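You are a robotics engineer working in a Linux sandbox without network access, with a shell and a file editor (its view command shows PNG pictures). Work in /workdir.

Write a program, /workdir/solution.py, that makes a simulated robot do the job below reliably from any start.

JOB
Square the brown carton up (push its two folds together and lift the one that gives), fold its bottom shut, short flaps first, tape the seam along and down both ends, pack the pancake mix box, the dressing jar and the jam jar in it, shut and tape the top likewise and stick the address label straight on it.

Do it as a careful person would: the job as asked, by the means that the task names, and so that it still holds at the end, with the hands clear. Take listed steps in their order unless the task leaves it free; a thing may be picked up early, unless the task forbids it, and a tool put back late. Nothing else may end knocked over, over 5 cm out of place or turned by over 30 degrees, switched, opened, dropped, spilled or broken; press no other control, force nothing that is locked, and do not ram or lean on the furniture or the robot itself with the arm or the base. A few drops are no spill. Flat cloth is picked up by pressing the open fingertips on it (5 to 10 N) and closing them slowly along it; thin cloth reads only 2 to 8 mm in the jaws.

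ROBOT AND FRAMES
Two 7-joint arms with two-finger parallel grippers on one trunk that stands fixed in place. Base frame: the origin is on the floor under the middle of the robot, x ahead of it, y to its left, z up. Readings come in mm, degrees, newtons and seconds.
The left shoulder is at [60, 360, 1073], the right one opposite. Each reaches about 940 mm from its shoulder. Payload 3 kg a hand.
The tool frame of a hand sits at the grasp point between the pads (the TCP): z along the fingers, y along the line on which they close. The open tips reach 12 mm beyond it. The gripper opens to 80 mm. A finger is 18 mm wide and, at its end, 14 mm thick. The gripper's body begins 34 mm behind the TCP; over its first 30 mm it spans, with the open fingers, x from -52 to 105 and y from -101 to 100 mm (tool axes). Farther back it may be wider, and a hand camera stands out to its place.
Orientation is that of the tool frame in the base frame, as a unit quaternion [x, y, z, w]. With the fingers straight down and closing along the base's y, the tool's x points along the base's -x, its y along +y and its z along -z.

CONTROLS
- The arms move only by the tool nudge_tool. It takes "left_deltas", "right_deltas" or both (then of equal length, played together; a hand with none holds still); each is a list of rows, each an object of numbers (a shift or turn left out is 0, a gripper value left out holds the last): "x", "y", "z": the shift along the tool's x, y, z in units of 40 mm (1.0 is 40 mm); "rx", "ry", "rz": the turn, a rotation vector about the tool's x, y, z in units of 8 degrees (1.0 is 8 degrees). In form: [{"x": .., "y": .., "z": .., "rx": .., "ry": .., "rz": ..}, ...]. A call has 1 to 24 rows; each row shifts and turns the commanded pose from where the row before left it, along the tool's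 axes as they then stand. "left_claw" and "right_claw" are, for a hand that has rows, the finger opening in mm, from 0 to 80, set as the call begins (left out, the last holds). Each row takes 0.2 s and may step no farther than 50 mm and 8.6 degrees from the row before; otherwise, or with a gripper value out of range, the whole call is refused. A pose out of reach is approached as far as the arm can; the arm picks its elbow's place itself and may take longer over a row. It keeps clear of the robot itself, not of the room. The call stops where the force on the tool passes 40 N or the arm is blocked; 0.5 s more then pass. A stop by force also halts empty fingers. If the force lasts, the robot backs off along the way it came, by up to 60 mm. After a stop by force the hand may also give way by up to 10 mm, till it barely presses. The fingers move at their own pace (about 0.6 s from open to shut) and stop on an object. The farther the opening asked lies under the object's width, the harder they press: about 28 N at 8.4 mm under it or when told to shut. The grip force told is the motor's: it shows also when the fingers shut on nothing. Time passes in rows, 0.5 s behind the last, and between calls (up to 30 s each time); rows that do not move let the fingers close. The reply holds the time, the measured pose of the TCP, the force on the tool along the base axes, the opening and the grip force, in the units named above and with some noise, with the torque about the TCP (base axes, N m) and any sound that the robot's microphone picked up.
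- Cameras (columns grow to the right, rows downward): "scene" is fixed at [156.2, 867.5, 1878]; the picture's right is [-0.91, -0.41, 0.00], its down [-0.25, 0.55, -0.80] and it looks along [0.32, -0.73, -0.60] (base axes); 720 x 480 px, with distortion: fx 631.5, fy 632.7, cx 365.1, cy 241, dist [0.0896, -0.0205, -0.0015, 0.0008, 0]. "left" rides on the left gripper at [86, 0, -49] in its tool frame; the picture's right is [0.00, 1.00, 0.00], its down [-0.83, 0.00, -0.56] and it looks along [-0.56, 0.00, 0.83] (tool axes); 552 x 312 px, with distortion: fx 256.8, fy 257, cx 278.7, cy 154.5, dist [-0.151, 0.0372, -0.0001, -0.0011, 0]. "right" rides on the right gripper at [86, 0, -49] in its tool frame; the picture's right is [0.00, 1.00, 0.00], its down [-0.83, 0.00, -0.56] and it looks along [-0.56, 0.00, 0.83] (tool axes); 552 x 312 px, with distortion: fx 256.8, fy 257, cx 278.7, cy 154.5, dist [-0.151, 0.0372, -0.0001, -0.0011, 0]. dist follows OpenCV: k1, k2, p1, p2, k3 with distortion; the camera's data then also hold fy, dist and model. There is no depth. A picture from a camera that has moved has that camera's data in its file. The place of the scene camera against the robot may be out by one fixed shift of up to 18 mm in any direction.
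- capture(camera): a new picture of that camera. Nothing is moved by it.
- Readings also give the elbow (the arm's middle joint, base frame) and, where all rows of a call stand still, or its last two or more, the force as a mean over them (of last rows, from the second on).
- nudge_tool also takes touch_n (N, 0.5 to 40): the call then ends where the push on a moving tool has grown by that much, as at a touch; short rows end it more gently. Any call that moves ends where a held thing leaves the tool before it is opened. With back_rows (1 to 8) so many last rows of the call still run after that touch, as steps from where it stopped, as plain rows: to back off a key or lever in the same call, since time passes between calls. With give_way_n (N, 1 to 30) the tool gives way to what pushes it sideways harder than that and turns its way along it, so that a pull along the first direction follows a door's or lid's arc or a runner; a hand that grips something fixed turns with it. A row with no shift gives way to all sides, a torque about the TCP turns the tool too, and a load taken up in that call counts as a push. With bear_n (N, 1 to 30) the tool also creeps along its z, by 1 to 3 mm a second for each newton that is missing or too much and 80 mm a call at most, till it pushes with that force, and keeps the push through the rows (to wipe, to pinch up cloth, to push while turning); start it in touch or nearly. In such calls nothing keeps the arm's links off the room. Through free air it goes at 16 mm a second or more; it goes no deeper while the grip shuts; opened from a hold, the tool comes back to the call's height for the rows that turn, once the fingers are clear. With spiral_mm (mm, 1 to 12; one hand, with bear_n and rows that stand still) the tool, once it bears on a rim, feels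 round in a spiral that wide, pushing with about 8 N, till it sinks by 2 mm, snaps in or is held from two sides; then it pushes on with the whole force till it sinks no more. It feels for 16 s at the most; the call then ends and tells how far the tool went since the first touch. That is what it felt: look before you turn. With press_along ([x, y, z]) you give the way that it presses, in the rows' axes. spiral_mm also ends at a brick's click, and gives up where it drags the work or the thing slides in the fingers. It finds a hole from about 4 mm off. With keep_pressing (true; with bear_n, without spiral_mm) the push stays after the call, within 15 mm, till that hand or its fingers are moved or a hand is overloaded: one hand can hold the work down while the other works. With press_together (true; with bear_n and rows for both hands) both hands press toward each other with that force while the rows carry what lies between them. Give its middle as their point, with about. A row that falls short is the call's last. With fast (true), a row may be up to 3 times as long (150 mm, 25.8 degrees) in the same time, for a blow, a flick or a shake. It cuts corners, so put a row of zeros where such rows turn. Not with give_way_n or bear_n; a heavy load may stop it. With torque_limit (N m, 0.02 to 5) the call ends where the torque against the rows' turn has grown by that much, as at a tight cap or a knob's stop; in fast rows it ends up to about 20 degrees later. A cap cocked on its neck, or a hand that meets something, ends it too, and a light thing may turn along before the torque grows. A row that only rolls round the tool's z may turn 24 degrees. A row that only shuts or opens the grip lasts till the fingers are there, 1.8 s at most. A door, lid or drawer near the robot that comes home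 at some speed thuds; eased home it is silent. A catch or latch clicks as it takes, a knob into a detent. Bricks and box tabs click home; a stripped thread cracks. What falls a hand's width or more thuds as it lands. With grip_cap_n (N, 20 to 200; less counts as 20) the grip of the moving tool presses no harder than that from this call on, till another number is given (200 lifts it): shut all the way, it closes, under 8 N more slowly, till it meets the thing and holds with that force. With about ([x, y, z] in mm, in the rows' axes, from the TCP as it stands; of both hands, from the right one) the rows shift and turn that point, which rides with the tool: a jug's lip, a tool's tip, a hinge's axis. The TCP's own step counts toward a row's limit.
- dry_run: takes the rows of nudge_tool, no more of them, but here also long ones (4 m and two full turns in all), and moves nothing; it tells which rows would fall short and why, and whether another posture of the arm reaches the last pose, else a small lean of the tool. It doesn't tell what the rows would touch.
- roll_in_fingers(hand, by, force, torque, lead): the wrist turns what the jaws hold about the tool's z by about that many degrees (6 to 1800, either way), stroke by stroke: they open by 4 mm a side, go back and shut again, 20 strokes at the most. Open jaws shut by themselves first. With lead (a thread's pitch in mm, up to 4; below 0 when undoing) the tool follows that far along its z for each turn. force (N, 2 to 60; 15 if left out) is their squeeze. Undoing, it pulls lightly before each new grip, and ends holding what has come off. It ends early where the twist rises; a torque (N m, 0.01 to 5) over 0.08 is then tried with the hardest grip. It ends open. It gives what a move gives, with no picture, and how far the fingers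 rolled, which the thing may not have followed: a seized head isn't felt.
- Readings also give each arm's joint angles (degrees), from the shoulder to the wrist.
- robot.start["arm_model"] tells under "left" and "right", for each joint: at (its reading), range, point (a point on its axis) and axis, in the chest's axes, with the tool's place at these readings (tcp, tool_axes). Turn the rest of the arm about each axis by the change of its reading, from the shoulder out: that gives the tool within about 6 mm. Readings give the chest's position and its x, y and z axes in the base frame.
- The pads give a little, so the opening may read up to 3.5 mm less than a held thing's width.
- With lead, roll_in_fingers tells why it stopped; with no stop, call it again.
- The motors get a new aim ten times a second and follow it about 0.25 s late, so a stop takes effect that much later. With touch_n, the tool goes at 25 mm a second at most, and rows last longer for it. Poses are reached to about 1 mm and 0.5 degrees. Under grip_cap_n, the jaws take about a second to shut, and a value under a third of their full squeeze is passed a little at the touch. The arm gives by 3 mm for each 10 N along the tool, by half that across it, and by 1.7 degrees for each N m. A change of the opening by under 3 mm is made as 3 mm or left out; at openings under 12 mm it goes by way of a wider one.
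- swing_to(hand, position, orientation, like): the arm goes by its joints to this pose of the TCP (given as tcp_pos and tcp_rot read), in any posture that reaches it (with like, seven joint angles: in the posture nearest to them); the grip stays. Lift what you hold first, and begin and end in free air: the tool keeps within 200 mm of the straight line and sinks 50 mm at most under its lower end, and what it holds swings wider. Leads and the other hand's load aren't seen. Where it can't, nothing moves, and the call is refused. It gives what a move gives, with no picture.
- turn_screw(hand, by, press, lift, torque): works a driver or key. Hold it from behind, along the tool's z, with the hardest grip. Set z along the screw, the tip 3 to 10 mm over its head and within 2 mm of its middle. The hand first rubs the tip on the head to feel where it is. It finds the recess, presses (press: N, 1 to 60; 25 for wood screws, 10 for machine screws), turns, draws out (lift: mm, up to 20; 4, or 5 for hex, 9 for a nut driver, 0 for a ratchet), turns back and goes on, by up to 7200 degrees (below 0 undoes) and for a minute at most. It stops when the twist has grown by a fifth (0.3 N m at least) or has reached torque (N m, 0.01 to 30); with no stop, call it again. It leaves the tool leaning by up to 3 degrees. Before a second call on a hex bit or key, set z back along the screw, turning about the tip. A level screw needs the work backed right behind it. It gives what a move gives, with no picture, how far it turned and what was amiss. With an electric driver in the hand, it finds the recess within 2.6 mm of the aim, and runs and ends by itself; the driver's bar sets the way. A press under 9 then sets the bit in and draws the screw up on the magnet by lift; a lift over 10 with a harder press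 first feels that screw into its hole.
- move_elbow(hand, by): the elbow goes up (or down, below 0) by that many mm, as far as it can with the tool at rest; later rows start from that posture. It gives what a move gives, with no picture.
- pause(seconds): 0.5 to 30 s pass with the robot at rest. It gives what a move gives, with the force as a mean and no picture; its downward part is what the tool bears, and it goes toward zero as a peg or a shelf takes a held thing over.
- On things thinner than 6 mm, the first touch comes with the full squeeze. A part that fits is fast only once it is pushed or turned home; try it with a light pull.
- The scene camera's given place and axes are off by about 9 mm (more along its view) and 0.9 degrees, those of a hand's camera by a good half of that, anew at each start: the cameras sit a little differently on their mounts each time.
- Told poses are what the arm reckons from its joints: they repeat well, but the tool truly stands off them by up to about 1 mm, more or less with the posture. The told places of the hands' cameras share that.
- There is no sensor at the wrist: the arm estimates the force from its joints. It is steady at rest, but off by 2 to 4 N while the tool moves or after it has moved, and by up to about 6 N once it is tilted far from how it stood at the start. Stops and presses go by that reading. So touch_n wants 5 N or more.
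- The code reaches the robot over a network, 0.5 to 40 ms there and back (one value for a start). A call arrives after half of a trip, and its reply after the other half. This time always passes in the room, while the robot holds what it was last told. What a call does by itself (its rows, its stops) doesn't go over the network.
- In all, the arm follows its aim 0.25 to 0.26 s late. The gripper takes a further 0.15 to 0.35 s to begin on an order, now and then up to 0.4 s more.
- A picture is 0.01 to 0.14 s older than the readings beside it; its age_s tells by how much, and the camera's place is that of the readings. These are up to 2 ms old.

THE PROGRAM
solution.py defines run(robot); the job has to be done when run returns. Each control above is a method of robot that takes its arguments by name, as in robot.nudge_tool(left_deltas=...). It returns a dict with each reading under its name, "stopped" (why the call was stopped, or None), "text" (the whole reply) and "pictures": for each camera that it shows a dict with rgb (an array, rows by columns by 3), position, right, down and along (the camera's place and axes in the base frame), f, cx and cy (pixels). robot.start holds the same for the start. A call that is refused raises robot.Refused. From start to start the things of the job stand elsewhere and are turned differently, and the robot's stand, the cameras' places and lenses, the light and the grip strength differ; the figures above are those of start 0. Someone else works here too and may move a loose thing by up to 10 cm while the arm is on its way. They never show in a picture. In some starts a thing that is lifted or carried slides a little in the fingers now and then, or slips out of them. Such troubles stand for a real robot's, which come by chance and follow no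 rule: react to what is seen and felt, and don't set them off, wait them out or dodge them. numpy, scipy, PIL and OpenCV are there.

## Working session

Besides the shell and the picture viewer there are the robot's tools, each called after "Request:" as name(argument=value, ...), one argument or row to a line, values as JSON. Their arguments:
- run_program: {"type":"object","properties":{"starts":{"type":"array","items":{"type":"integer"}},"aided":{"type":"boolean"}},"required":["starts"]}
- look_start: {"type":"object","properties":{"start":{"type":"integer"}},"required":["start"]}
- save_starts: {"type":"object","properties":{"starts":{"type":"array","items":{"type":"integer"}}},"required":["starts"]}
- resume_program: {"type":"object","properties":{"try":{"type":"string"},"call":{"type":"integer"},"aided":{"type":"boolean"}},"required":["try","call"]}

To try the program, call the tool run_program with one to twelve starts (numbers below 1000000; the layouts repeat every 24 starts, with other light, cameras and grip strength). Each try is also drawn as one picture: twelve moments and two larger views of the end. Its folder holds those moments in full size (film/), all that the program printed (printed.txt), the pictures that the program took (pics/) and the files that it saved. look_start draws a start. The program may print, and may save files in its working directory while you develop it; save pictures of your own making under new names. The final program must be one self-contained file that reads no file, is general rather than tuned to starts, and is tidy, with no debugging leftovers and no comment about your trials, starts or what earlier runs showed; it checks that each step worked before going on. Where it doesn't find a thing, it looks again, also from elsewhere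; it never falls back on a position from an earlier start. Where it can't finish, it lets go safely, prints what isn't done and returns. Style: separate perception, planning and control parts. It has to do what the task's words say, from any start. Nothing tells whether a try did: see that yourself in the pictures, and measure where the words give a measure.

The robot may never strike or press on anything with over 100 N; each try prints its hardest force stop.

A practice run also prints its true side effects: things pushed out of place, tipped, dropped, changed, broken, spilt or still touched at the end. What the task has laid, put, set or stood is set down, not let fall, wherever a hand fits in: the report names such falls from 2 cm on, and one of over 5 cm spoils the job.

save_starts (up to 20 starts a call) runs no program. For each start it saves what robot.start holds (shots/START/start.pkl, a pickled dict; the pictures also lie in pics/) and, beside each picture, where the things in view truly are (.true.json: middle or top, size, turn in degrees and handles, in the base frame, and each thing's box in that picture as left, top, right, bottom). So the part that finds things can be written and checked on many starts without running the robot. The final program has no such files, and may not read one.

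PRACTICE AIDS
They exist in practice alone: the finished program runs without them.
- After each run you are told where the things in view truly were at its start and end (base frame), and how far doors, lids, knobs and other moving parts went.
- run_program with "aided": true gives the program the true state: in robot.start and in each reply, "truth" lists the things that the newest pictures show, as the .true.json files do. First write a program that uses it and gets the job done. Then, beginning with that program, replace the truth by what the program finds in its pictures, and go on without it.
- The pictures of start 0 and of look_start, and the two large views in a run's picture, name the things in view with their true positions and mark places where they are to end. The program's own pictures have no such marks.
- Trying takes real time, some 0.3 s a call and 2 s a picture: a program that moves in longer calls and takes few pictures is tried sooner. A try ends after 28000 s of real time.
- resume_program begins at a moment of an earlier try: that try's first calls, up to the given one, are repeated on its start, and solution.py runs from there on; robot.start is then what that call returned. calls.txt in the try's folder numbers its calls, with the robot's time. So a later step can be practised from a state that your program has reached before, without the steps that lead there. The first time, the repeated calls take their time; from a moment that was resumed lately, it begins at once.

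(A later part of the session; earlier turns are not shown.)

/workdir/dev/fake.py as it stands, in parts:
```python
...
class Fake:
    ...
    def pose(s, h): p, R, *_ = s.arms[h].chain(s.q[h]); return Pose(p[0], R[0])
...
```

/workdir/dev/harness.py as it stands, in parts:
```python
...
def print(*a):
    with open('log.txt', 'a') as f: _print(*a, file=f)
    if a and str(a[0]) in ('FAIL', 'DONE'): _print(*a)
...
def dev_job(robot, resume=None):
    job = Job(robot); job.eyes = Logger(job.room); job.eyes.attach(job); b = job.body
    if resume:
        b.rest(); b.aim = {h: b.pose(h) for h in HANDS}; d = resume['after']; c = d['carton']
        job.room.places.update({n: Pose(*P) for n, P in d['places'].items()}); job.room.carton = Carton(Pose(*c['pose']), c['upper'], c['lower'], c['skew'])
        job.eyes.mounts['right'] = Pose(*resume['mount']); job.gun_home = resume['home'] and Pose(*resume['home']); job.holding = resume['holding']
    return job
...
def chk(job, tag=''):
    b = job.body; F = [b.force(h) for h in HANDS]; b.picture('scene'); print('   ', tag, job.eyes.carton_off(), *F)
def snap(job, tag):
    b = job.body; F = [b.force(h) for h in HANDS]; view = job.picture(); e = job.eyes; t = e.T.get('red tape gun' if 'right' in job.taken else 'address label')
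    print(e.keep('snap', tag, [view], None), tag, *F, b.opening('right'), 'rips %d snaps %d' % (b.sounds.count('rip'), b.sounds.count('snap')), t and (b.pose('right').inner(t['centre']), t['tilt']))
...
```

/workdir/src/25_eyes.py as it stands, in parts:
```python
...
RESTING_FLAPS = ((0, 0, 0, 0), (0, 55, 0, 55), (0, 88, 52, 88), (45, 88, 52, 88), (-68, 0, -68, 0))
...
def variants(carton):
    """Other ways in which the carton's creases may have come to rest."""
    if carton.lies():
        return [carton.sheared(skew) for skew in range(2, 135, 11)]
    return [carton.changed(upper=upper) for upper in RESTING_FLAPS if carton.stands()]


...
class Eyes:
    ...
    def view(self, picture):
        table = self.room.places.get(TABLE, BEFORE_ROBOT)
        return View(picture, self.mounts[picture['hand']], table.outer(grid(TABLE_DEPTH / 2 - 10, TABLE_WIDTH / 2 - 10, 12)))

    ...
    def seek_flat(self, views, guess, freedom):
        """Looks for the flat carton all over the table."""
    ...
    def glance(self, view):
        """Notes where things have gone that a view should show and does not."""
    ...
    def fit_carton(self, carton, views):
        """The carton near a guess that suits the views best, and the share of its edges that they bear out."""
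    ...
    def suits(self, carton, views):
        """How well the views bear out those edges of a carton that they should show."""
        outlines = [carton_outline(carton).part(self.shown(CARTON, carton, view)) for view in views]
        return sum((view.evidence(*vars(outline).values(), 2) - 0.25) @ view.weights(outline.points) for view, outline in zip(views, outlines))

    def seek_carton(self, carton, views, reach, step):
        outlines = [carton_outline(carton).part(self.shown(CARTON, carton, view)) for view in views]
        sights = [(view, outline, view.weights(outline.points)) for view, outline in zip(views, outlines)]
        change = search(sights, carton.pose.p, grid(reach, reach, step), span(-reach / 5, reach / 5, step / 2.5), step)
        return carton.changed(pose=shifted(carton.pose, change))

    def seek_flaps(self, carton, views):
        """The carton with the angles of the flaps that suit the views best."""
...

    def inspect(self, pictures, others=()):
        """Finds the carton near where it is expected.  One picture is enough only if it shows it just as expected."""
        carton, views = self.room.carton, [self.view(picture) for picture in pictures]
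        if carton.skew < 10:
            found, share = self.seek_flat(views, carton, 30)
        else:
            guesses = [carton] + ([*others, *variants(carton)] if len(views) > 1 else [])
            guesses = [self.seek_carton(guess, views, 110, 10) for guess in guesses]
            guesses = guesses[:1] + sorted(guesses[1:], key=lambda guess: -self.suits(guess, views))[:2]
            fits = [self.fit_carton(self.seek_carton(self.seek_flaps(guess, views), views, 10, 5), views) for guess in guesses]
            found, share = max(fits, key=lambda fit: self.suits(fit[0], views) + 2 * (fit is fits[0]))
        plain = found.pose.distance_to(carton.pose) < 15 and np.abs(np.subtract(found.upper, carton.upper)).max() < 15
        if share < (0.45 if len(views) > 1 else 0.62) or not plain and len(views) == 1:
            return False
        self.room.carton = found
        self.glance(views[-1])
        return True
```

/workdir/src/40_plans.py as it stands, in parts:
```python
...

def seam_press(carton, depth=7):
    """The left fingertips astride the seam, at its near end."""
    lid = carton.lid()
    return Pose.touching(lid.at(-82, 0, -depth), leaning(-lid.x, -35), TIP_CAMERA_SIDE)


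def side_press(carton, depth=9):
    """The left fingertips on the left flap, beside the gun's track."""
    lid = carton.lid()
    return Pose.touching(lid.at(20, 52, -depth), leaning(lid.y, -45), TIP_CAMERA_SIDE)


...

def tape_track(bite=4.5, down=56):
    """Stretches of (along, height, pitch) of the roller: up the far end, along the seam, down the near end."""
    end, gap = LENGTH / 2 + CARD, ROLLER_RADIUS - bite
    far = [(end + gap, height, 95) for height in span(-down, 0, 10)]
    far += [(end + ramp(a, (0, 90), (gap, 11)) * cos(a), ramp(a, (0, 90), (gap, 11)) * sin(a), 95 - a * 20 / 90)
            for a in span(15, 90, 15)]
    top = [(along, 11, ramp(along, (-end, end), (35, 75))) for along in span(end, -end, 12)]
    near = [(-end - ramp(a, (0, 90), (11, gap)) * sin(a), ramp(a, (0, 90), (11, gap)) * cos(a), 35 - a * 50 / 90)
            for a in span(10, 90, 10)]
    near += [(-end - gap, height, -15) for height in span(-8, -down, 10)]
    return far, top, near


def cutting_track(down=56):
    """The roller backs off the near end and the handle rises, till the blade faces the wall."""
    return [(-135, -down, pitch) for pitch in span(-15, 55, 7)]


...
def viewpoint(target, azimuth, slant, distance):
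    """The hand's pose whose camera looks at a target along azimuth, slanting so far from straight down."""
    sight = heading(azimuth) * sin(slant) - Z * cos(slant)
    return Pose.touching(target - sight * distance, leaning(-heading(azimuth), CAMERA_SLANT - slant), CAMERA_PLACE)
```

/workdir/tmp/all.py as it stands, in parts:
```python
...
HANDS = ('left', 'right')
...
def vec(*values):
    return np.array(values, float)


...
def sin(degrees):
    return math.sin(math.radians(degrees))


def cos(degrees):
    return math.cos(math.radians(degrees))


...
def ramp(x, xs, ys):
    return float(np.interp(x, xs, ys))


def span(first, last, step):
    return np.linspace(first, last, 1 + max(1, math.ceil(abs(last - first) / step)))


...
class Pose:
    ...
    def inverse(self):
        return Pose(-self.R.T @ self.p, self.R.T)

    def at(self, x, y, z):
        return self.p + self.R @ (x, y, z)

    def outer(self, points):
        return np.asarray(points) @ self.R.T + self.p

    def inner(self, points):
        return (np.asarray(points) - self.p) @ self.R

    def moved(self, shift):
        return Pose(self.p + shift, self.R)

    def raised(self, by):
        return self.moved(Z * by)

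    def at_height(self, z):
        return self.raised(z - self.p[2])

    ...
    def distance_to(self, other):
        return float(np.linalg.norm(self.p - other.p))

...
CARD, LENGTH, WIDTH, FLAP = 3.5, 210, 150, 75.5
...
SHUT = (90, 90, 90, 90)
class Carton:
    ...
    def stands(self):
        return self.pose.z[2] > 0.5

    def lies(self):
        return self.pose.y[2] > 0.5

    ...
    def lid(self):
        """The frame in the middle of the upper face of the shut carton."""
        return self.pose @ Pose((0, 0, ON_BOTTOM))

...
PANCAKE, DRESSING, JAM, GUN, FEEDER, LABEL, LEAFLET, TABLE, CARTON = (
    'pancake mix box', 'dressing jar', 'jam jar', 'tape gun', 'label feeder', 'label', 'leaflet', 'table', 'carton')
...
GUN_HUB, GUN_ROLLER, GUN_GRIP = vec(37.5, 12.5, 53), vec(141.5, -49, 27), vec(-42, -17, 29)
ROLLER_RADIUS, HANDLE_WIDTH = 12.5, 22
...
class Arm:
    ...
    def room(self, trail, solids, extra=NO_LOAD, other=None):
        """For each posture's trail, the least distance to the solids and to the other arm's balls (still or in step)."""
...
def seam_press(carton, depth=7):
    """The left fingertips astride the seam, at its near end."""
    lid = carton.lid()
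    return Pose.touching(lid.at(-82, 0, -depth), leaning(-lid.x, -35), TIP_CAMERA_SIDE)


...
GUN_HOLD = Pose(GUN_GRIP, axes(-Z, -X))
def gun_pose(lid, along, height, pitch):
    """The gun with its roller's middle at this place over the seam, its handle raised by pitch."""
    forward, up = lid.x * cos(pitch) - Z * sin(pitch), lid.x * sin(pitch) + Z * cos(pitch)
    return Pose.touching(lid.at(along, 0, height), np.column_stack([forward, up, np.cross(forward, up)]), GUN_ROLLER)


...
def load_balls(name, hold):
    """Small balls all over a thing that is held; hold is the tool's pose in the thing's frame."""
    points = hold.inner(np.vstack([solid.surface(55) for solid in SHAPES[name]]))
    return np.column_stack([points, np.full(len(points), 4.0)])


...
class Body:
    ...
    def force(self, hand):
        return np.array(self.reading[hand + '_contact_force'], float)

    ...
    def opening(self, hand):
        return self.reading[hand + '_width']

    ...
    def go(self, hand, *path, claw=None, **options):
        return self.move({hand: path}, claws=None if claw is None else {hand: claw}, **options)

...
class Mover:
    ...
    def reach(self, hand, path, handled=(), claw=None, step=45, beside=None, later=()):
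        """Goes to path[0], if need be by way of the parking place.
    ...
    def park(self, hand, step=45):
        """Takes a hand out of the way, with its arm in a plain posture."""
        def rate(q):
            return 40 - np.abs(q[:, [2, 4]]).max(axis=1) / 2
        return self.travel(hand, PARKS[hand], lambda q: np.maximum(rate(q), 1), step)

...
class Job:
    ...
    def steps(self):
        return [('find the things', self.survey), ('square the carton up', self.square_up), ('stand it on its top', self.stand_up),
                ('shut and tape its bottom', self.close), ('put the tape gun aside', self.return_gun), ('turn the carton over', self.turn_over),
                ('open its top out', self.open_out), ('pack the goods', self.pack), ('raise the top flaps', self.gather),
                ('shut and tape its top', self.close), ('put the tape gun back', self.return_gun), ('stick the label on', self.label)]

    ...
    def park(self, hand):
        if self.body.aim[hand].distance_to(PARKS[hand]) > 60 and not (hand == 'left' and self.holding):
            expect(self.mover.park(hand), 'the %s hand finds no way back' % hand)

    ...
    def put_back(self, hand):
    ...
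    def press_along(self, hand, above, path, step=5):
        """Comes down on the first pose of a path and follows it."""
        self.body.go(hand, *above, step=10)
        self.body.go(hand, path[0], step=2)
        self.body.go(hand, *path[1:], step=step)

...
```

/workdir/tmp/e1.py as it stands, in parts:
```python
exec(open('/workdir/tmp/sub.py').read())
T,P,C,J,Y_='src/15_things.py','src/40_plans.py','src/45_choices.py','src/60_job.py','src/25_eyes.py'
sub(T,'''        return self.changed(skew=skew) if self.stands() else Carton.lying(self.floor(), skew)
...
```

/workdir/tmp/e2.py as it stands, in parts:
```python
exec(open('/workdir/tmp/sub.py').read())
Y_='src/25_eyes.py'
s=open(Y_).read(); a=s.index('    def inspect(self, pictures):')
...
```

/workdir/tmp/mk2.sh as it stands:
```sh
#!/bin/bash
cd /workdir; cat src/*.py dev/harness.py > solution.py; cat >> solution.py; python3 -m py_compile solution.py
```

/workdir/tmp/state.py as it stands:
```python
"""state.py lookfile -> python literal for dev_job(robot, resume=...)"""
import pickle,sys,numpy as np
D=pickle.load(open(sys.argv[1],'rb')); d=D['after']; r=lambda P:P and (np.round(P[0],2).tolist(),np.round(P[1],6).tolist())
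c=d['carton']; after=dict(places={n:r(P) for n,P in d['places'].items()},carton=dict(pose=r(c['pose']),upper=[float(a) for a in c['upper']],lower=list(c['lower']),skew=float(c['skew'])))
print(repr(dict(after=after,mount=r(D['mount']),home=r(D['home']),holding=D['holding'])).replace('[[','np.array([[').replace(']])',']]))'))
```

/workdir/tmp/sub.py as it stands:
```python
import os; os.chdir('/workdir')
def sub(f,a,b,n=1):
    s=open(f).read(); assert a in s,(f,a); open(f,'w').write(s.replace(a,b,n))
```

```bash
cd /workdir; kill -- -$(cat /tmp/bash_jobs.1000/6dcfeac7bd6e/pid) 2>/dev/null; cat > tmp/e3.py <<'E'
exec(open('/workdir/tmp/sub.py').read())
Y_,J='src/25_eyes.py','src/60_job.py'
s=open(Y_).read(); a=s.index('    def inspect(self, pictures, others')
s=s[:a]+'''    def seek_among(self, guesses, views):
        """The carton that the best of some guesses leads to, and the share of its edges that the views bear out."""
        guess = max((self.seek_carton(guess, views, 110, 10) for guess in guesses), key=lambda guess: self.suits(guess, views))
        return self.fit_carton(self.seek_carton(self.seek_flaps(guess, views), views, 10, 5), views)

    def inspect(self, pictures, others=()):
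        """Finds the carton near where it is expected.  One picture is enough only if it shows it just as expected."""
        carton, views = self.room.carton, [self.view(picture) for picture in pictures]
        found, share = self.seek_flat(views, carton, 30) if carton.skew < 10 else self.seek_among([carton], views)
        if len(views) == 1:
            if share < 0.62 or found.pose.distance_to(carton.pose) > 15 or np.abs(np.subtract(found.upper, carton.upper)).max() > 15:
                return False
        elif share < 0.62 and (others or variants(carton)):
            fits = (found, share), self.seek_among([*others, *variants(carton)], views)
            found, share = max(fits, key=lambda fit: self.suits(fit[0], views))
        if share < 0.44:
            return False
        self.room.carton = found
        self.glance(views[-1])
        return True

'''
s=s.replace("for upper in RESTING_FLAPS if carton.stands()]","for upper in RESTING_FLAPS if carton.stands() and carton.upper != SHUT]")
s=s.replace("    if carton.lies():\n        return [carton.sheared","    if carton.lies() and carton.skew > 10:\n        return [carton.sheared")
open(Y_,'w').write(s)
E
python3 tmp/e3.py; grep -n "41[0-9]\.[0-9] s" runs/074_start22/calls.txt; sed -n 1,132p dev/fake.py
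```

```text
196:196 413.1 s nudge_tool
197:197 415.2 s nudge_tool
198:198 415.3 s capture
199:199 418.0 s nudge_tool
200:200 419.4 s nudge_tool
677:677 1411.0 s pause
678:678 1414.1 s nudge_tool
679:679 1415.5 s nudge_tool
680:680 1418.7 s swing_to
681:681 1419.6 s nudge_tool
"""kinematic stand-in: python3 dev/fake.py layout [steps]"""
import sys, glob, pickle, json, time, traceback
exec(compile(''.join(open(f).read() for f in sorted(glob.glob('/workdir/src/*.py'))), '/workdir/tmp/all.py', 'exec'))
open('/workdir/tmp/all.py', 'w').write(''.join(open(f).read() for f in sorted(glob.glob('/workdir/src/*.py'))))
np.set_printoptions(precision=0, suppress=True, linewidth=200)
class Fake:
    class Refused(Exception): pass
    def __init__(s, layout):
        s.start = d = pickle.load(open(f'/workdir/shots/{layout}/start.pkl', 'rb'))
        chest = Pose(d['chest position'], np.array(d['chest axes'], float).T)
        s.arms = {h: Arm(d['arm_model'][h], chest) for h in HANDS}
        s.q = {h: np.array([d[h + '_joint angles']], float) for h in HANDS}; s.w = {h: 80. for h in HANDS}
        s.cmd = {h: s.pose(h) for h in HANDS}; s.t = 0; s.calls = 0; s.reset(); s.start.update(s.reply())
    def reset(s): s.margin = {h: (99, 0) for h in HANDS}; s.gap = 999; s.room = {h: (999, '') for h in HANDS}; s.swings = 0
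    def pose(s, h): p, R, *_ = s.arms[h].chain(s.q[h]); return Pose(p[0], R[0])
    def reply(s):
        r = dict(stopped=None, text='heard: snap', clock=s.t); s.calls += 1
        for h in HANDS:
            P = s.pose(h); v = to_rotvec(P.R); a = np.linalg.norm(v) + 1e-12
            r.update({h + '_tcp_pos': P.p, h + '_tcp_rot': [*(v / a * math.sin(a / 2)), math.cos(a / 2)], h + '_contact_force': [0, 0, 0], h + '_width': s.w[h], h + '_joint angles': s.q[h][0]})
        return r
    def watch(s):
        B = {h: s.arms[h].balls(s.q[h], s.job.mover.loads[h]) for h in HANDS}
        (a, ra), (b, rb) = B['left'], B['right']
        D = np.linalg.norm(a[0][:, None] - b[0][None], axis=2) - ra[:, None] - rb[None]
        if D.min() < s.gap: s.gap = D.min(); s.where = [f.lineno for f in traceback.extract_stack() if f.filename.endswith('all.py')][:2], [int(i) for i in np.unravel_index(D.argmin(), D.shape)]
        for h in HANDS:
            m = np.minimum(s.q[h] - s.arms[h].limits[:, 0], s.arms[h].limits[:, 1] - s.q[h])[0]; s.margin[h] = min(s.margin[h], (round(m.min()), int(m.argmin()) + 1))
            n = 6 + len(HAND_BALLS)
            for name, P in s.job.room.places.items():
                s.room[h] = min(s.room[h], (round(float(clearance(B[h][0][0][:n], [x.placed(P) for x in SHAPES[name]], B[h][1][:n]))), name[:5]))
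    def nudge_tool(s, **k):
        hs = [h for h in HANDS if h + '_deltas' in k]
        for h in hs: s.w[h] = k.get(h + '_claw', s.w[h])
        for i in range(len(k[hs[0] + '_deltas'])):
            for h in hs:
                r = k[h + '_deltas'][i]; g = lambda n: r.get(n, 0)
                s.cmd[h] = s.cmd[h] @ Pose(vec(g('x'), g('y'), g('z')) * 40, from_rotvec(np.radians(vec(g('rx'), g('ry'), g('rz')) * 8)))
                for _ in range(3): s.q[h] = np.clip(s.arms[h].nearer(s.q[h], s.cmd[h])[0], s.arms[h].limits[:, 0] - [0, 0, 0, 6, 0, 0, 0], s.arms[h].limits[:, 1])
            s.t += 0.2
            if i % 2 == 0 or i == len(k[hs[0] + '_deltas']) - 1: s.watch()
        s.t += 0.6; return s.reply()
    def swing_to(s, hand, position, orientation, like):
        *ax, w = orientation; n = np.linalg.norm(ax) + 1e-12
        s.cmd[hand] = Pose(position, from_rotvec(np.array(ax) / n * 2 * math.atan2(n, w))); s.q[hand] = np.array([like]); s.t += 4; s.swings += 1; return s.reply()
    def dry_run(s, **k): return dict(text='')
    def pause(s, seconds): s.t += seconds; return s.reply()
    def capture(s, camera): return dict(s.reply(), pictures={camera: {}})
def truth(layout):
    T = {}
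    for f in glob.glob(f'/workdir/shots/{layout}/pics/*true.json') + glob.glob(f'/workdir/runs/005_start{layout}/truth.json') + glob.glob(f'/workdir/dev/truth{layout}.json'):
        d = json.load(open(f))
        for t in d if isinstance(d, list) else d['things']: T[t['name']] = t
    return T
class FakeEyes:
    def __init__(s, room, layout): s.room, s.layout = room, layout
    def survey(s, views):
        T = truth(s.layout); P = s.room.places
        P.update({TABLE: Pose((792, -331, 740)), LEAFLET: Pose((971, -120, 740)), GUN: Pose.upright((917, -606, 740), 90)})
        L = T['address label']; P[FEEDER] = Pose.upright(vec(*L['centre'][:2], 740) + heading(L['yaw'] + 90) * 26, L['yaw'] + 90)
        for n, k in [(GUN, 'red tape gun'), (LEAFLET, LEAFLET)] + [(g, g) for g in GOODS]:
            if k in T: P[n] = Pose.upright((*T[k]['centre'][:2], 740), 0 if 'jar' in n else T[k]['yaw'] + 90 * (n == LEAFLET))
        t = T['brown carton inside']; s.room.carton = Carton.lying(Pose.upright(vec(*t['top'][:2], 740) + heading(t['yaw'] + 90) * 45, t['yaw'] + 90), 2)
        return True
    def calibrate(s, views): s.n = len(views)
    def locate(s, name, view): return True
    def inspect(s, views): return True
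def expect(condition, complaint):
    if not condition and any(w in complaint for w in ('reach', 'no way')): raise Trouble(complaint)
def lab(*a): pass
snap = lab
def note(_, t): print('  trouble', t)
def why(job, hand, path, handled=(), extra=NO_LOAD, q=None):
    arm = job.mover.arms[hand]; q = arm.postures(path[0]) if q is None else q
    if not len(q): print('   no posture at', path[0].p); return
    trail, margin = arm.follow(q, path)
    for i in np.argsort(-margin)[:3]:
        tr = trail[:, i]; m = np.minimum(tr - arm.limits[:, 0], arm.limits[:, 1] - tr); k, j = np.unravel_index(m.argmin(), m.shape)
        mid, rad = arm.balls(tr, extra); out = []
        things = {n: [x.placed(P) for x in SHAPES[n]] for n, P in job.room.places.items()}; things[CARTON] = job.room.carton.solids()
        for n, S in things.items():
            if n in handled: continue
            d = np.min([(x.distance(mid) - rad)[:, :len(rad) - len(extra) * x.support] for x in S if not x.support or len(S) == 1] or [np.full((1, 1), 999)], axis=0) if n != TABLE else (S[0].distance(mid) - rad)[:, :len(rad) - len(extra)]
            a, b = np.unravel_index(d.argmin(), d.shape)
            if d.min() < 15: out.append('%s %.0f step %d ball %d' % (n, d.min(), a, b))
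        print('   q', q[i], 'arm %.0f' % arm.room(tr[:, None], [], extra, job.mover.other_arm(hand))[0], 'margin %.0f j%d at %d/%d' % (margin[i], j + 1, k, len(tr)), out)
_reach = Mover.reach
def reach(self, hand, path, handled=(), claw=None, step=45, beside=None, later=()):
    try: return _reach(self, hand, path, handled, claw, step, beside, later)
    except Trouble:
        job = self.body.robot.job; ex = np.vstack([self.loads[hand], finger_balls(self.body.opening(hand))])
        if len(path) > 1 or '-v' in sys.argv:
            print('  no way', hand, self.body.aim[hand].p, '->', path[0].p, 'other gap', len(self.arms[hand].postures(path[0])) and self.arms[hand].room(self.arms[hand].postures(path[0])[None], [], ex, self.other_arm(hand)).max(initial=-999)); why(job, hand, list(path), handled, ex); why(job, hand, list(path)[:1] * 2, (), ex)
            if '-v' in sys.argv:
                R = Routes(self.arms[hand], self.body.joints(hand), self.body.aim[hand], self.room.solids(), ex, self.other_arm(hand)); print('  from', R.q)
                for hgt in (1040,):
                    lifted, hover = (pose.at_height(max(hgt, pose.p[2])) for pose in (R.start, path[0]))
                    for cr in R.direct(lifted, hover): why(job, hand, [R.start] + cr + list(path), (), ex, R.q)
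        raise
Mover.reach = reach
def make(layout):
    robot = Fake(layout); job = robot.job = Job(robot); job.eyes = FakeEyes(job.room, layout); return robot, job
STEPS = 'survey square_up stand_up close return_gun turn_over open_out pack gather close return_gun label'.split()
_carry = Job.carry
def carry(job, name, plan):
    _carry(job, name, plan); job.body.robot.moves.append(name[0] + ('' if job.room.places[name].p[2] < 742 else '*'))
Job.carry = carry
_take = Job.take
def take(job, hand, name, grasp, width, claw):
    _take(job, hand, name, grasp, width, claw); job.body.robot.w[hand] = width
Job.take = take
def save(job, layout, k):
    r = job.body.robot; pk = lambda P: (P.p, P.R); c = job.room.carton
    pickle.dump((r.q, r.w, {h: pk(r.cmd[h]) for h in HANDS}, {n: pk(P) for n, P in job.room.places.items()}, c and (pk(c.pose), c.upper, c.lower, c.skew), job.gun_home and pk(job.gun_home), job.holding), open(f'/workdir/tmp/st/{layout}_{k}.pkl', 'wb'))
def load(layout, k):
    r, job = make(layout); r.q, r.w, cmd, places, c, home, job.holding = pickle.load(open(f'/workdir/tmp/st/{layout}_{k}.pkl', 'rb'))
    r.cmd = {h: Pose(*cmd[h]) for h in HANDS}; job.body.aim = dict(r.cmd); job.body.reading.update(r.reply()); job.gun_home = home and Pose(*home); r.moves = []
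    job.room.places.update({n: Pose(*P) for n, P in places.items()}); job.room.carton = c and Carton(Pose(*c[0]), *c[1:]); return r, job
if __name__ == '__main__':
    quiet = '-q' in sys.argv
    for arg in [a for a in sys.argv[1:] if a[0] != '-']:
        layout, first, last = ([int(a) for a in arg.split(':')] + [0, 99])[:3] if ':' not in arg else ([int(a) for a in arg.split(':')] * 1 + [int(arg.split(':')[1])])[:3]
        robot, job = load(layout, first) if first else make(layout)
        for k, name in list(enumerate(STEPS))[first:last + 1]:
            save(job, layout, k); layout_ = layout
            robot.reset(); t = time.time(); robot.moves = getattr(robot, 'moves', [])
            try: getattr(job, name)()
            except Trouble as e:
                print('%d:%d' % (layout, k), name, 'TROUBLE', e, [(f.name, f.lineno) for f in traceback.extract_tb(e.__traceback__)[1:]]); break
            bad = min(m[0] for m in robot.margin.values()) < 10 or robot.gap < -2 or min(r[0] for r in robot.room.values()) < -1
            if bad or not quiet: print('%d:%d' % (layout, k), '%-9s t%4.0f n%3d cpu%3.0f swings %d gap %3.0f' % (name, robot.t, robot.calls, time.time() - t, robot.swings, robot.gap), *robot.margin.values(), *robot.room.values(), robot.where if robot.gap < 5 else '')
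        print(layout, 'end', round(robot.t), robot.calls, *robot.moves)
```

```bash
cd /workdir; sed -i 's/def inspect(s, views): return True/def inspect(s, views, *a): return True/; s/^snap = lab/snap = st = chk = lab/' dev/fake.py; (OMP_NUM_THREADS=1 timeout 500 python3 dev/fake.py 11:3:7 > tmp/a.txt & OMP_NUM_THREADS=1 timeout 500 python3 dev/fake.py 7:5:6 > tmp/b.txt; wait); cat tmp/a.txt tmp/b.txt | cut -c1-200
```

```text
11:3 close     t 272 n115 cpu 12 swings 1 gap   6 (20, 4) (11, 4) (107, 'dress') (3, 'tape ') 
11:4 return_gun t 311 n133 cpu  3 swings 0 gap 477 (27, 4) (19, 7) (388, 'panca') (11, 'label') 
11:5 turn_over t 389 n164 cpu  8 swings 3 gap 165 (19, 4) (15, 1) (11, 'table') (23, 'table') 
11:6 open_out  t 448 n195 cpu  3 swings 1 gap  47 (27, 4) (15, 1) (47, 'dress') (22, 'dress') 
11:7 pack      t 561 n261 cpu  9 swings 2 gap  38 (27, 4) (19, 3) (388, 'panca') (4, 'dress') 
11 end 561 261 d p* d* j*
7:5 turn_over t  66 n 29 cpu  5 swings 2 gap  39 (37, 2) (19, 1) (11, 'table') (23, 'table') 
7:6 open_out TROUBLE the jam jar is not to be seen [('open_out', 2182), ('shift', 1959), ('carry', 106), ('carry', 1935), ('approach', 1843), ('find', 1824)]
7 end 66 29
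```

```bash
cd /workdir; S=$(python3 tmp/state.py runs/074_start22/look018.pkl); cat > tmp/pre22.py <<E
def gun_state(robot):
    job = dev_job(robot, resume=$S); b = job.body; job.holding = True
    place = job.room.places.pop(GUN); job.taken['right'] = GUN, place, place @ GUN_HOLD, HANDLE_WIDTH; job.mover.loads['right'] = load_balls(GUN, GUN_HOLD)
    b.aim['left'] = seam_press(job.room.carton)
    return job
def tl(job, tag):
    b = job.body; lid = job.room.carton.lid(); F = [b.force(h) for h in HANDS]; Tq = np.array(b.reading['right_wrist_torque']); roller = lid.inner((b.pose('right') @ GUN_HOLD.inverse()).outer(GUN_ROLLER))
    print(tag, 'roller', roller, 'L', F[0], 'R', F[1], 'Ty %.2f' % Tq[1], 'w', b.opening('right'), 'rips', b.sounds.count('rip'), 'snap' in b.sounds)
E
(cat tmp/pre22.py; cat <<'E'
def run(robot):
    job = gun_state(robot); body = job.body; carton = job.room.carton; lid = carton.lid()
    G = lambda *stop: gun_pose(lid, *stop) @ GUN_HOLD
    end = LENGTH / 2 + CARD
    print(body.reading['text'][:50])
    body.go('right', G(end + 25, -56, 95), step=10); tl(job, 'start'); chk(job)
    for bite in (-4, -2, 0, 1.5, 3, 4.5, 6):
        body.go('right', G(end + 12.5 - bite, -56, 95), step=2); tl(job, 'bite %.1f' % bite)
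    chk(job)
    for h in range(-52, -3, 6):
        body.go('right', G(end + 12.5 - 6, h, 95), step=3); tl(job, 'h %d' % h)
    chk(job)
    body.go('right', G(end + 25, -10, 95), G(end + 25, -66, 95), step=10); tl(job, 'off')
    body.go('left', seam_press(carton, 12), step=2); tl(job, 'left'); chk(job)
    for bite in (0, 3, 6, 9):
        body.go('right', G(end + 12.5 - bite, -66, 95), step=2); tl(job, 'bite %.1f' % bite)
    for h in range(-60, -3, 6):
        body.go('right', G(end + 12.5 - 9, h, 95), step=3); tl(job, 'h %d' % h)
    chk(job)
E
) | tmp/mk2.sh
```

```text
(no output)
```

Request:
resume_program(
  try="074_start22",
  call=198,
  aided=true,
)

```text
start 22: the program ran to its end; ended at 451 s after 39 calls; force stops 0; side effects: food carton back bottom is still touched; food carton front bottom is still touched; tape gun is still touched; picture: runs/076_start22/film.png
truly, at the start (base frame, mm): brown carton middle [684.0, -274.0, 742.0], turned -98.0 degrees; pancake mix box middle [663.0, -23.0, 761.0], turned 93.0 degrees; brown carton inside top [640.0, -267.0, 818.0], turned -98.0 degrees; dressing jar middle [791.0, -18.0, 772.0], turned -115.0 degrees; jam jar middle [788.0, 71.0, 772.0], turned -69.0 degrees; address label middle [662.0, -632.0, 815.0], turned -82.0 degrees; brown carton back bottom flap middle [576.0, -410.0, 751.0], turned to 0.0 degrees (shut 90.0, open 0.0); brown carton right bottom flap middle [575.0, -440.0, 744.0], turned to -0.0 degrees (shut 90.0, open 0.0); brown carton front bottom flap middle [597.0, -261.0, 742.0], turned to 0.0 degrees (shut 90.0, open 0.0); brown carton left bottom flap middle [605.0, -232.0, 748.0], turned to 0.0 degrees (shut 90.0, open 0.0); brown carton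 back wall middle [664.0, -422.0, 751.0], turned to 178.0 degrees (shut 90.0, open 0.0); brown carton right wall middle [660.0, -452.0, 744.0], turned to 2.0 degrees (shut 90.0, open 0.0); brown carton left wall middle [689.0, -244.0, 748.0], turned to 2.0 degrees (shut 90.0, open 0.0); leaflet middle [941.0, -131.0, 885.0], turned -83.0 degrees; brown carton left top flap middle [773.0, -256.0, 748.0], turned to 0.0 degrees (shut 90.0, open 0.0); brown carton back top flap middle [752.0, -434.0, 751.0], turned to 0.0 degrees (shut 90.0, open 0.0)
truly, at the end (base frame, mm): brown carton middle [640.0, -286.0, 867.0], turned -2.0 degrees; pancake mix box middle [587.0, 65.0, 761.0], turned 93.0 degrees; brown carton inside top [642.0, -209.0, 911.0], turned -2.0 degrees; dressing jar middle [791.0, -18.0, 772.0], turned -115.0 degrees; jam jar middle [788.0, 71.0, 772.0], turned -69.0 degrees; address label middle [662.0, -632.0, 815.0], turned -82.0 degrees; brown carton left bottom flap middle [576.0, -208.0, 913.0], turned to 90.0 degrees (shut 90.0, open 0.0); red tape gun middle [820.0, -215.0, 1052.0], turned -169.0 degrees; brown carton left wall middle [538.0, -206.0, 866.0], turned to 88.0 degrees (shut 90.0, open 0.0); brown carton front bottom flap middle [641.0, -248.0, 917.0], turned to 90.3 degrees (shut 90.0, open 0.0); brown carton back bottom flap middle [648.0, -171.0, 917.0], turned to 90.3 degrees (shut 90.0, open 0.0); brown carton back wall middle [650.0, -133.0, 867.0], turned to 92.0 degrees (shut 90.0, open 0.0); brown carton right bottom flap middle [713.0, -210.0, 914.0], turned to 90.0 degrees (shut 90.0, open 0.0); brown carton left top flap middle [538.0, -206.0, 781.0], turned to -0.0 degrees (shut 90.0, open 0.0); brown carton front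 top flap middle [640.0, -287.0, 778.0], turned to -0.9 degrees (shut 90.0, open 0.0); brown carton back top flap middle [650.0, -137.0, 778.0], turned to 5.8 degrees (shut 90.0, open 0.0)
truly, parts that move: brown carton back bottom flap turns from 90 (shut) to 0 (open) degrees: 0 at the start, -1 to 90.3 on the way, 90.3 at the end; brown carton right bottom flap turns from 90 (shut) to 0 (open) degrees: -0 at the start, -0 to 110.8 on the way, 90 at the end; brown carton front bottom flap turns from 90 (shut) to 0 (open) degrees: 0 at the start, 0 to 90.3 on the way, 90.3 at the end; brown carton left bottom flap turns from 90 (shut) to 0 (open) degrees: 0 at the start, 0 to 107.6 on the way, 90 at the end; brown carton back wall turns from 90 (shut) to 0 (open) degrees: 178 at the start, 45 to 178 on the way, 92 at the end; brown carton right wall turns from 90 (shut) to 0 (open) degrees: 2 at the start, 2 to 135 on the way, 88.1 at the end; brown carton left wall turns from 90 (shut) to 0 (open) degrees: 2 at the start, 2 to 135 on the way, 88 at the end; brown carton left top flap turns from 90 (shut) to 0 (open) degrees: 0 at the start, 0 to 0 on the way, -0 at the end
```

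```bash
cd /workdir; cat runs/076_start22/log.txt | cut -c1-200
```

```text
clock: 416.3
left_tcp_pos: [566.0, -211.0, 933.4]

start roller [134.7  -0.2 -56.3] L [ 2.7  2.2 10.9] R [ 1.  -0.2 -3.9] Ty -0.13 w 21.8 rips 0 False
     err[-1.2  2.5 -0.1] true 90 90 90 90 skew 88.1 [ 2.7  2.2 10.9] [ 1.  -0.2 -3.9]
bite -4.0 roller [125.7  -0.6 -55.6] L [ 2.8  2.7 10.9] R [ 0.8  0.4 -3.5] Ty -0.09 w 21.8 rips 0 False
bite -2.0 roller [123.7   0.3 -56.1] L [ 2.5  2.7 10.8] R [ 0.7  0.2 -3.2] Ty -0.11 w 21.8 rips 0 False
bite 0.0 roller [123.1  -0.7 -56.2] L [ 2.2  2.5 11. ] R [ 3.7  0.9 -3.2] Ty -0.35 w 21.8 rips 0 False
bite 1.5 roller [122.5  -0.9 -55.8] L [ 1.6  2.8 11.4] R [ 4.5  1.  -3.9] Ty -0.57 w 21.8 rips 0 False
bite 3.0 roller [122.4  -1.4 -56.4] L [ 1.5  3.4 11. ] R [ 4.9  0.9 -3.5] Ty -0.72 w 21.8 rips 0 False
bite 4.5 roller [121.8  -1.2 -56.2] L [ 1.1  3.4 11.2] R [ 5.9  0.3 -2.9] Ty -0.81 w 21.8 rips 0 False
bite 6.0 roller [121.6  -1.4 -56.4] L [ 0.   3.4 11.5] R [ 5.8  0.4 -3.8] Ty -0.96 w 22.0 rips 0 False
     err[-0.5  2.7 -0.6] true 90 90 90 90 skew 88.1 [ 0.   3.4 11.5] [ 5.8  0.4 -3.8]
h -52 roller [121.   -1.9 -52.5] L [-0.5  3.4 11.6] R [ 5.9  0.6 -4.8] Ty -0.96 w 22.0 rips 0 False
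h -46 roller [121.4  -2.4 -46.5] L [ 0.6  2.2 10.3] R [ 5.1  0.2 -3.8] Ty -0.78 w 22.0 rips 1 False
h -40 roller [120.6  -2.2 -40.9] L [-0.6  3.4 11.6] R [ 5.2 -0.5 -5.2] Ty -1.02 w 22.0 rips 1 False
h -34 roller [120.4  -2.6 -34.1] L [-0.9  3.5 11.4] R [ 5. -1. -5.] Ty -1.04 w 22.0 rips 2 False
h -28 roller [120.4  -2.6 -29.1] L [-1.   3.6 11.2] R [ 6.3 -0.7 -5.3] Ty -0.90 w 22.0 rips 2 False
h -22 roller [120.5  -2.3 -23.1] L [-0.8  3.5 11.4] R [ 6.  -0.4 -5.2] Ty -0.89 w 22.0 rips 2 False
h -16 roller [120.2  -2.6 -16.6] L [-1.   3.5 11.5] R [ 5.5 -0.9 -4.5] Ty -0.80 w 22.0 rips 3 False
h -10 roller [120.1  -2.5 -10. ] L [-1.2  4.  11.7] R [ 4.7 -0.8 -4.5] Ty -0.87 w 22.0 rips 3 False
h -4 roller [119.7  -2.   -4.2] L [-1.2  3.6 11.5] R [ 5.2 -0.6 -4.5] Ty -0.88 w 22.0 rips 3 False
     err[ 0.2  2.8 -0.8] true 90 - 90 90 skew 88.0 [-1.2  3.6 11.5] [ 5.2 -0.6 -4.5]
off roller [131.5  -0.7 -65.2] L [ 2.1  2.6 10.9] R [ 0.  -0.1 -2.1] Ty -0.06 w 21.8 rips 3 True
left roller [131.2  -0.8 -64.9] L [ 2.   3.6 18.5] R [ 0.  -0.3 -2.3] Ty -0.05 w 21.8 rips 3 True
     err[-1.1  2.5 -0.1] true 90 90 90 90 skew 88.0 [ 2.   3.6 18.5] [ 0.  -0.3 -2.3]
bite 0.0 roller [122.8  -1.1 -65.9] L [ 1.4  3.7 20.3] R [ 3.2 -0.1 -2.8] Ty -0.55 w 21.8 rips 3 True
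bite 3.0 roller [122.1  -1.7 -66. ] L [ 1.7  4.  20.1] R [ 5.   0.3 -3.5] Ty -0.87 w 21.8 rips 3 True
bite 6.0 roller [121.1  -1.8 -65.5] L [ 1.2  3.7 20.5] R [ 6.6  0.1 -4.4] Ty -1.07 w 22.0 rips 3 True
bite 9.0 roller [118.4  -1.5 -65.9] L [ 1.4  4.  19.9] R [ 7.7  0.  -3.3] Ty -1.03 w 22.2 rips 3 True
h -60 roller [117.6  -1.9 -60.5] L [ 0.4  4.4 20.9] R [ 6.6 -1.1 -4.8] Ty -1.00 w 22.4 rips 3 True
h -54 roller [117.8  -2.5 -54.4] L [ 0.5  4.3 20.6] R [ 7.5 -1.2 -4.7] Ty -0.97 w 22.4 rips 3 True
h -48 roller [117.4  -2.2 -48.6] L [ 0.6  4.3 20.4] R [ 6.2 -0.9 -4.3] Ty -0.92 w 22.4 rips 4 True
h -42 roller [117.4  -2.2 -42.5] L [ 1.   3.9 20.5] R [ 5.7 -1.  -4.9] Ty -0.87 w 22.4 rips 4 True
h -36 roller [117.1  -2.4 -36.7] L [ 0.4  4.  20.8] R [ 5.8 -0.2 -5. ] Ty -1.03 w 22.4 rips 5 True
h -30 roller [117.4  -2.8 -30.3] L [ 0.7  3.7 20.5] R [ 4.5 -0.7 -4.6] Ty -0.87 w 22.4 rips 5 True
h -24 roller [117.2  -2.1 -24.1] L [ 0.2  4.  20.7] R [ 5.5 -0.6 -4.2] Ty -0.92 w 22.4 rips 5 True
h -18 roller [117.   -1.5 -18.5] L [ 0.4  3.4 20.5] R [ 5.1 -0.4 -3.8] Ty -1.06 w 22.4 rips 6 True
h -12 roller [116.8  -2.  -12.3] L [-0.3  4.1 20.9] R [ 5.7 -0.1 -4.8] Ty -1.06 w 22.4 rips 6 True
h -6 roller [116.7  -1.7  -6.3] L [-0.1  3.8 20.8] R [ 5.2 -0.7 -4.8] Ty -0.93 w 22.4 rips 6 True
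     err[ 0.2  3.1 -0.5] true 90 - 90 90 skew 88.0 [-0.1  3.8 20.8] [ 5.2 -0.7 -4.8]
```

```bash
cd /workdir
cat > tmp/e4.py <<'E'
exec(open('/workdir/tmp/sub.py').read())
P='src/40_plans.py'
s=open(P).read(); a=s.index('def tape_track'); b=s.index('def cutting_track')
s=s[:a]+'''def tape_track(extra=0, down=58):
    """Stretches of (along, height, pitch) of the roller: up the far end, along the seam, down the near end.

    The roller is sent into the card, and farthest at the far end, where the gun yields most in the fingers."""
    end, (far_gap, top_gap, near_gap) = LENGTH / 2 + CARD, ROLLER_RADIUS - vec(8.5, 3.5, 4.5) - extra
    far = [(end + far_gap, height, 95) for height in span(-down, 0, 10)]
    far += [(end + ramp(a, (0, 90), (far_gap, top_gap)) * cos(a), top_gap * sin(a), 95 - a * 20 / 90) for a in span(15, 90, 15)]
    top = [(along, top_gap, ramp(along, (-end, end), (35, 75))) for along in span(end, -end, 12)]
    near = [(-end - near_gap * sin(a), top_gap * cos(a), 35 - a * 50 / 90) for a in span(10, 90, 10)]
    near += [(-end - near_gap, height, -15) for height in span(-8, -down, 10)]
    return far, top, near


'''+s[b:]
s=s.replace("def seam_press(carton, depth=7)","def seam_press(carton, depth=11)").replace("def side_press(carton, depth=9)","def side_press(carton, depth=13)")
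open(P,'w').write(s)
E
python3 tmp/e4.py; (cat tmp/pre22.py; cat <<'E'
def run(robot):
    job = self = gun_state(robot); body = job.body; carton = job.room.carton; lid = carton.lid()
    body.aim['left'] = seam_press(carton, 7); body.go('left', seam_press(carton), step=2)
    far, top, near = ([gun_pose(lid, *stop) @ GUN_HOLD for stop in track] for track in tape_track())
    cut = [gun_pose(lid, *stop) @ GUN_HOLD for stop in cutting_track()]
    def along(tag, path, **k):
        for i in range(0, len(path), 2): body.go('right', *path[i:i+2], **k); tl(job, tag)
    self.press_along('right', [far[0].moved(lid.x * 20), far[0].moved(lid.x * 12)], far[:2], step=3)
    along('far', far[2:], step=3); chk(job)
    along('top', top[:5], step=4)
    aside = side_press(carton)
    body.go('left', body.aim['left'].raised(19), step=5)
    body.go('left', body.aim['left'].moved(lid.y * 40 + Z * 30), aside.raised(35), claw=40)
    self.press_along('left', [aside.raised(18)], [aside] * 2); chk(job)
    along('top', top[5:], step=5, swivel=2); chk(job)
    along('near', near, step=3, swivel=3); chk(job)
    along('cut', cut, step=6, swivel=3)
    for ahead in range(8, 22, 2):
        if 'snap' not in body.sounds:
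            body.go('right', cut[-1].moved(lid.x * ahead), step=2); tl(job, 'ahead')
    body.go('right', cut[-1].moved(-lid.x * 25), step=5)
    body.go('right', cut[-1].moved(-lid.x * 25 - lid.y * 170).at_height(1080), step=20)
    body.go('left', aside.moved(lid.y * 30 + Z * 60))
    self.holding = False
    self.park('left'); chk(job)
    self.put_back('right')
    for az, sl, d, x in ((0, 50, 230, -108), (180, 25, 220, 108), (150, 30, 220, 108)):
        try: self.mover.reach('right', [viewpoint(lid.at(x, 0, -20), az, sl, d)], claw=80); snap(self, 'end%d' % az)
        except Trouble as e: print(az, e)
    steps(job, 5, 5)
E
) | tmp/mk2.sh
```

```text
(no output)
```

Request:
resume_program(
  try="074_start22",
  call=198,
  aided=true,
)

```text
start 22: the program ran to its end; ended at 636 s after 111 calls; force stops 0; side effects: none; picture: runs/077_start22/film.png
truly, at the start (base frame, mm): brown carton middle [684.0, -274.0, 742.0], turned -98.0 degrees; pancake mix box middle [663.0, -23.0, 761.0], turned 93.0 degrees; brown carton inside top [640.0, -267.0, 818.0], turned -98.0 degrees; dressing jar middle [791.0, -18.0, 772.0], turned -115.0 degrees; jam jar middle [788.0, 71.0, 772.0], turned -69.0 degrees; address label middle [662.0, -632.0, 815.0], turned -82.0 degrees; brown carton back bottom flap middle [576.0, -410.0, 751.0], turned to 0.0 degrees (shut 90.0, open 0.0); brown carton right bottom flap middle [575.0, -440.0, 744.0], turned to -0.0 degrees (shut 90.0, open 0.0); brown carton front bottom flap middle [597.0, -261.0, 742.0], turned to 0.0 degrees (shut 90.0, open 0.0); brown carton left bottom flap middle [605.0, -232.0, 748.0], turned to 0.0 degrees (shut 90.0, open 0.0); brown carton back wall middle [664.0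, -422.0, 751.0], turned to 178.0 degrees (shut 90.0, open 0.0); brown carton right wall middle [660.0, -452.0, 744.0], turned to 2.0 degrees (shut 90.0, open 0.0); brown carton left wall middle [689.0, -244.0, 748.0], turned to 2.0 degrees (shut 90.0, open 0.0); leaflet middle [941.0, -131.0, 885.0], turned -83.0 degrees; brown carton left top flap middle [773.0, -256.0, 748.0], turned to 0.0 degrees (shut 90.0, open 0.0); brown carton back top flap middle [752.0, -434.0, 751.0], turned to 0.0 degrees (shut 90.0, open 0.0)
truly, at the end (base frame, mm): brown carton middle [651.0, -293.0, 792.0], turned -179.0 degrees; pancake mix box middle [587.0, 65.0, 761.0], turned 93.0 degrees; brown carton inside top [650.0, -217.0, 748.0], turned -179.0 degrees; dressing jar middle [791.0, -18.0, 772.0], turned -115.0 degrees; jam jar middle [788.0, 71.0, 772.0], turned -69.0 degrees; address label middle [662.0, -632.0, 815.0], turned -82.0 degrees; brown carton right top flap middle [541.0, -218.0, 877.0], turned to 0.5 degrees (shut 90.0, open 0.0); brown carton front top flap middle [651.0, -293.0, 881.0], turned to 0.3 degrees (shut 90.0, open 0.0); brown carton back top flap middle [644.0, -141.0, 881.0], turned to 0.8 degrees (shut 90.0, open 0.0); brown carton left top flap middle [755.0, -215.0, 877.0], turned to 0.0 degrees (shut 90.0, open 0.0); brown carton right wall middle [541.0, -218.0, 792.0], turned to 87.9 degrees (shut 90.0, open 0.0); brown carton back wall middle [644.0, -140.0, 792.0], turned to 92.1 degrees (shut 90.0, open 0.0); brown carton left wall middle [755.0, -215.0, 792.0], turned to 87.9 degrees (shut 90.0, open 0.0); brown carton right bottom flap middle [579.0, -216.0, 745.0], turned to 89.7 degrees (shut 90.0, open 0.0); brown carton front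 bottom flap middle [651.0, -255.0, 742.0], turned to 90.0 degrees (shut 90.0, open 0.0); brown carton back bottom flap middle [645.0, -178.0, 742.0], turned to 90.0 degrees (shut 90.0, open 0.0)
truly, parts that move: brown carton back bottom flap turns from 90 (shut) to 0 (open) degrees: 0 at the start, 0 to 90.3 on the way, 90 at the end; brown carton right bottom flap turns from 90 (shut) to 0 (open) degrees: -0 at the start, -0 to 90 on the way, 89.7 at the end; brown carton front bottom flap turns from 90 (shut) to 0 (open) degrees: 0 at the start, 0 to 90.3 on the way, 90 at the end; brown carton left bottom flap turns from 90 (shut) to 0 (open) degrees: 0 at the start, 0 to 90 on the way, 89.7 at the end; brown carton back wall turns from 90 (shut) to 0 (open) degrees: 178 at the start, 91.9 to 178 on the way, 92.1 at the end; brown carton right wall turns from 90 (shut) to 0 (open) degrees: 2 at the start, 2 to 88 on the way, 87.9 at the end; brown carton left wall turns from 90 (shut) to 0 (open) degrees: 2 at the start, 2 to 88.1 on the way, 87.9 at the end; brown carton left top flap turns from 90 (shut) to 0 (open) degrees: 0 at the start, 0 to 0 on the way, 0 at the end
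```

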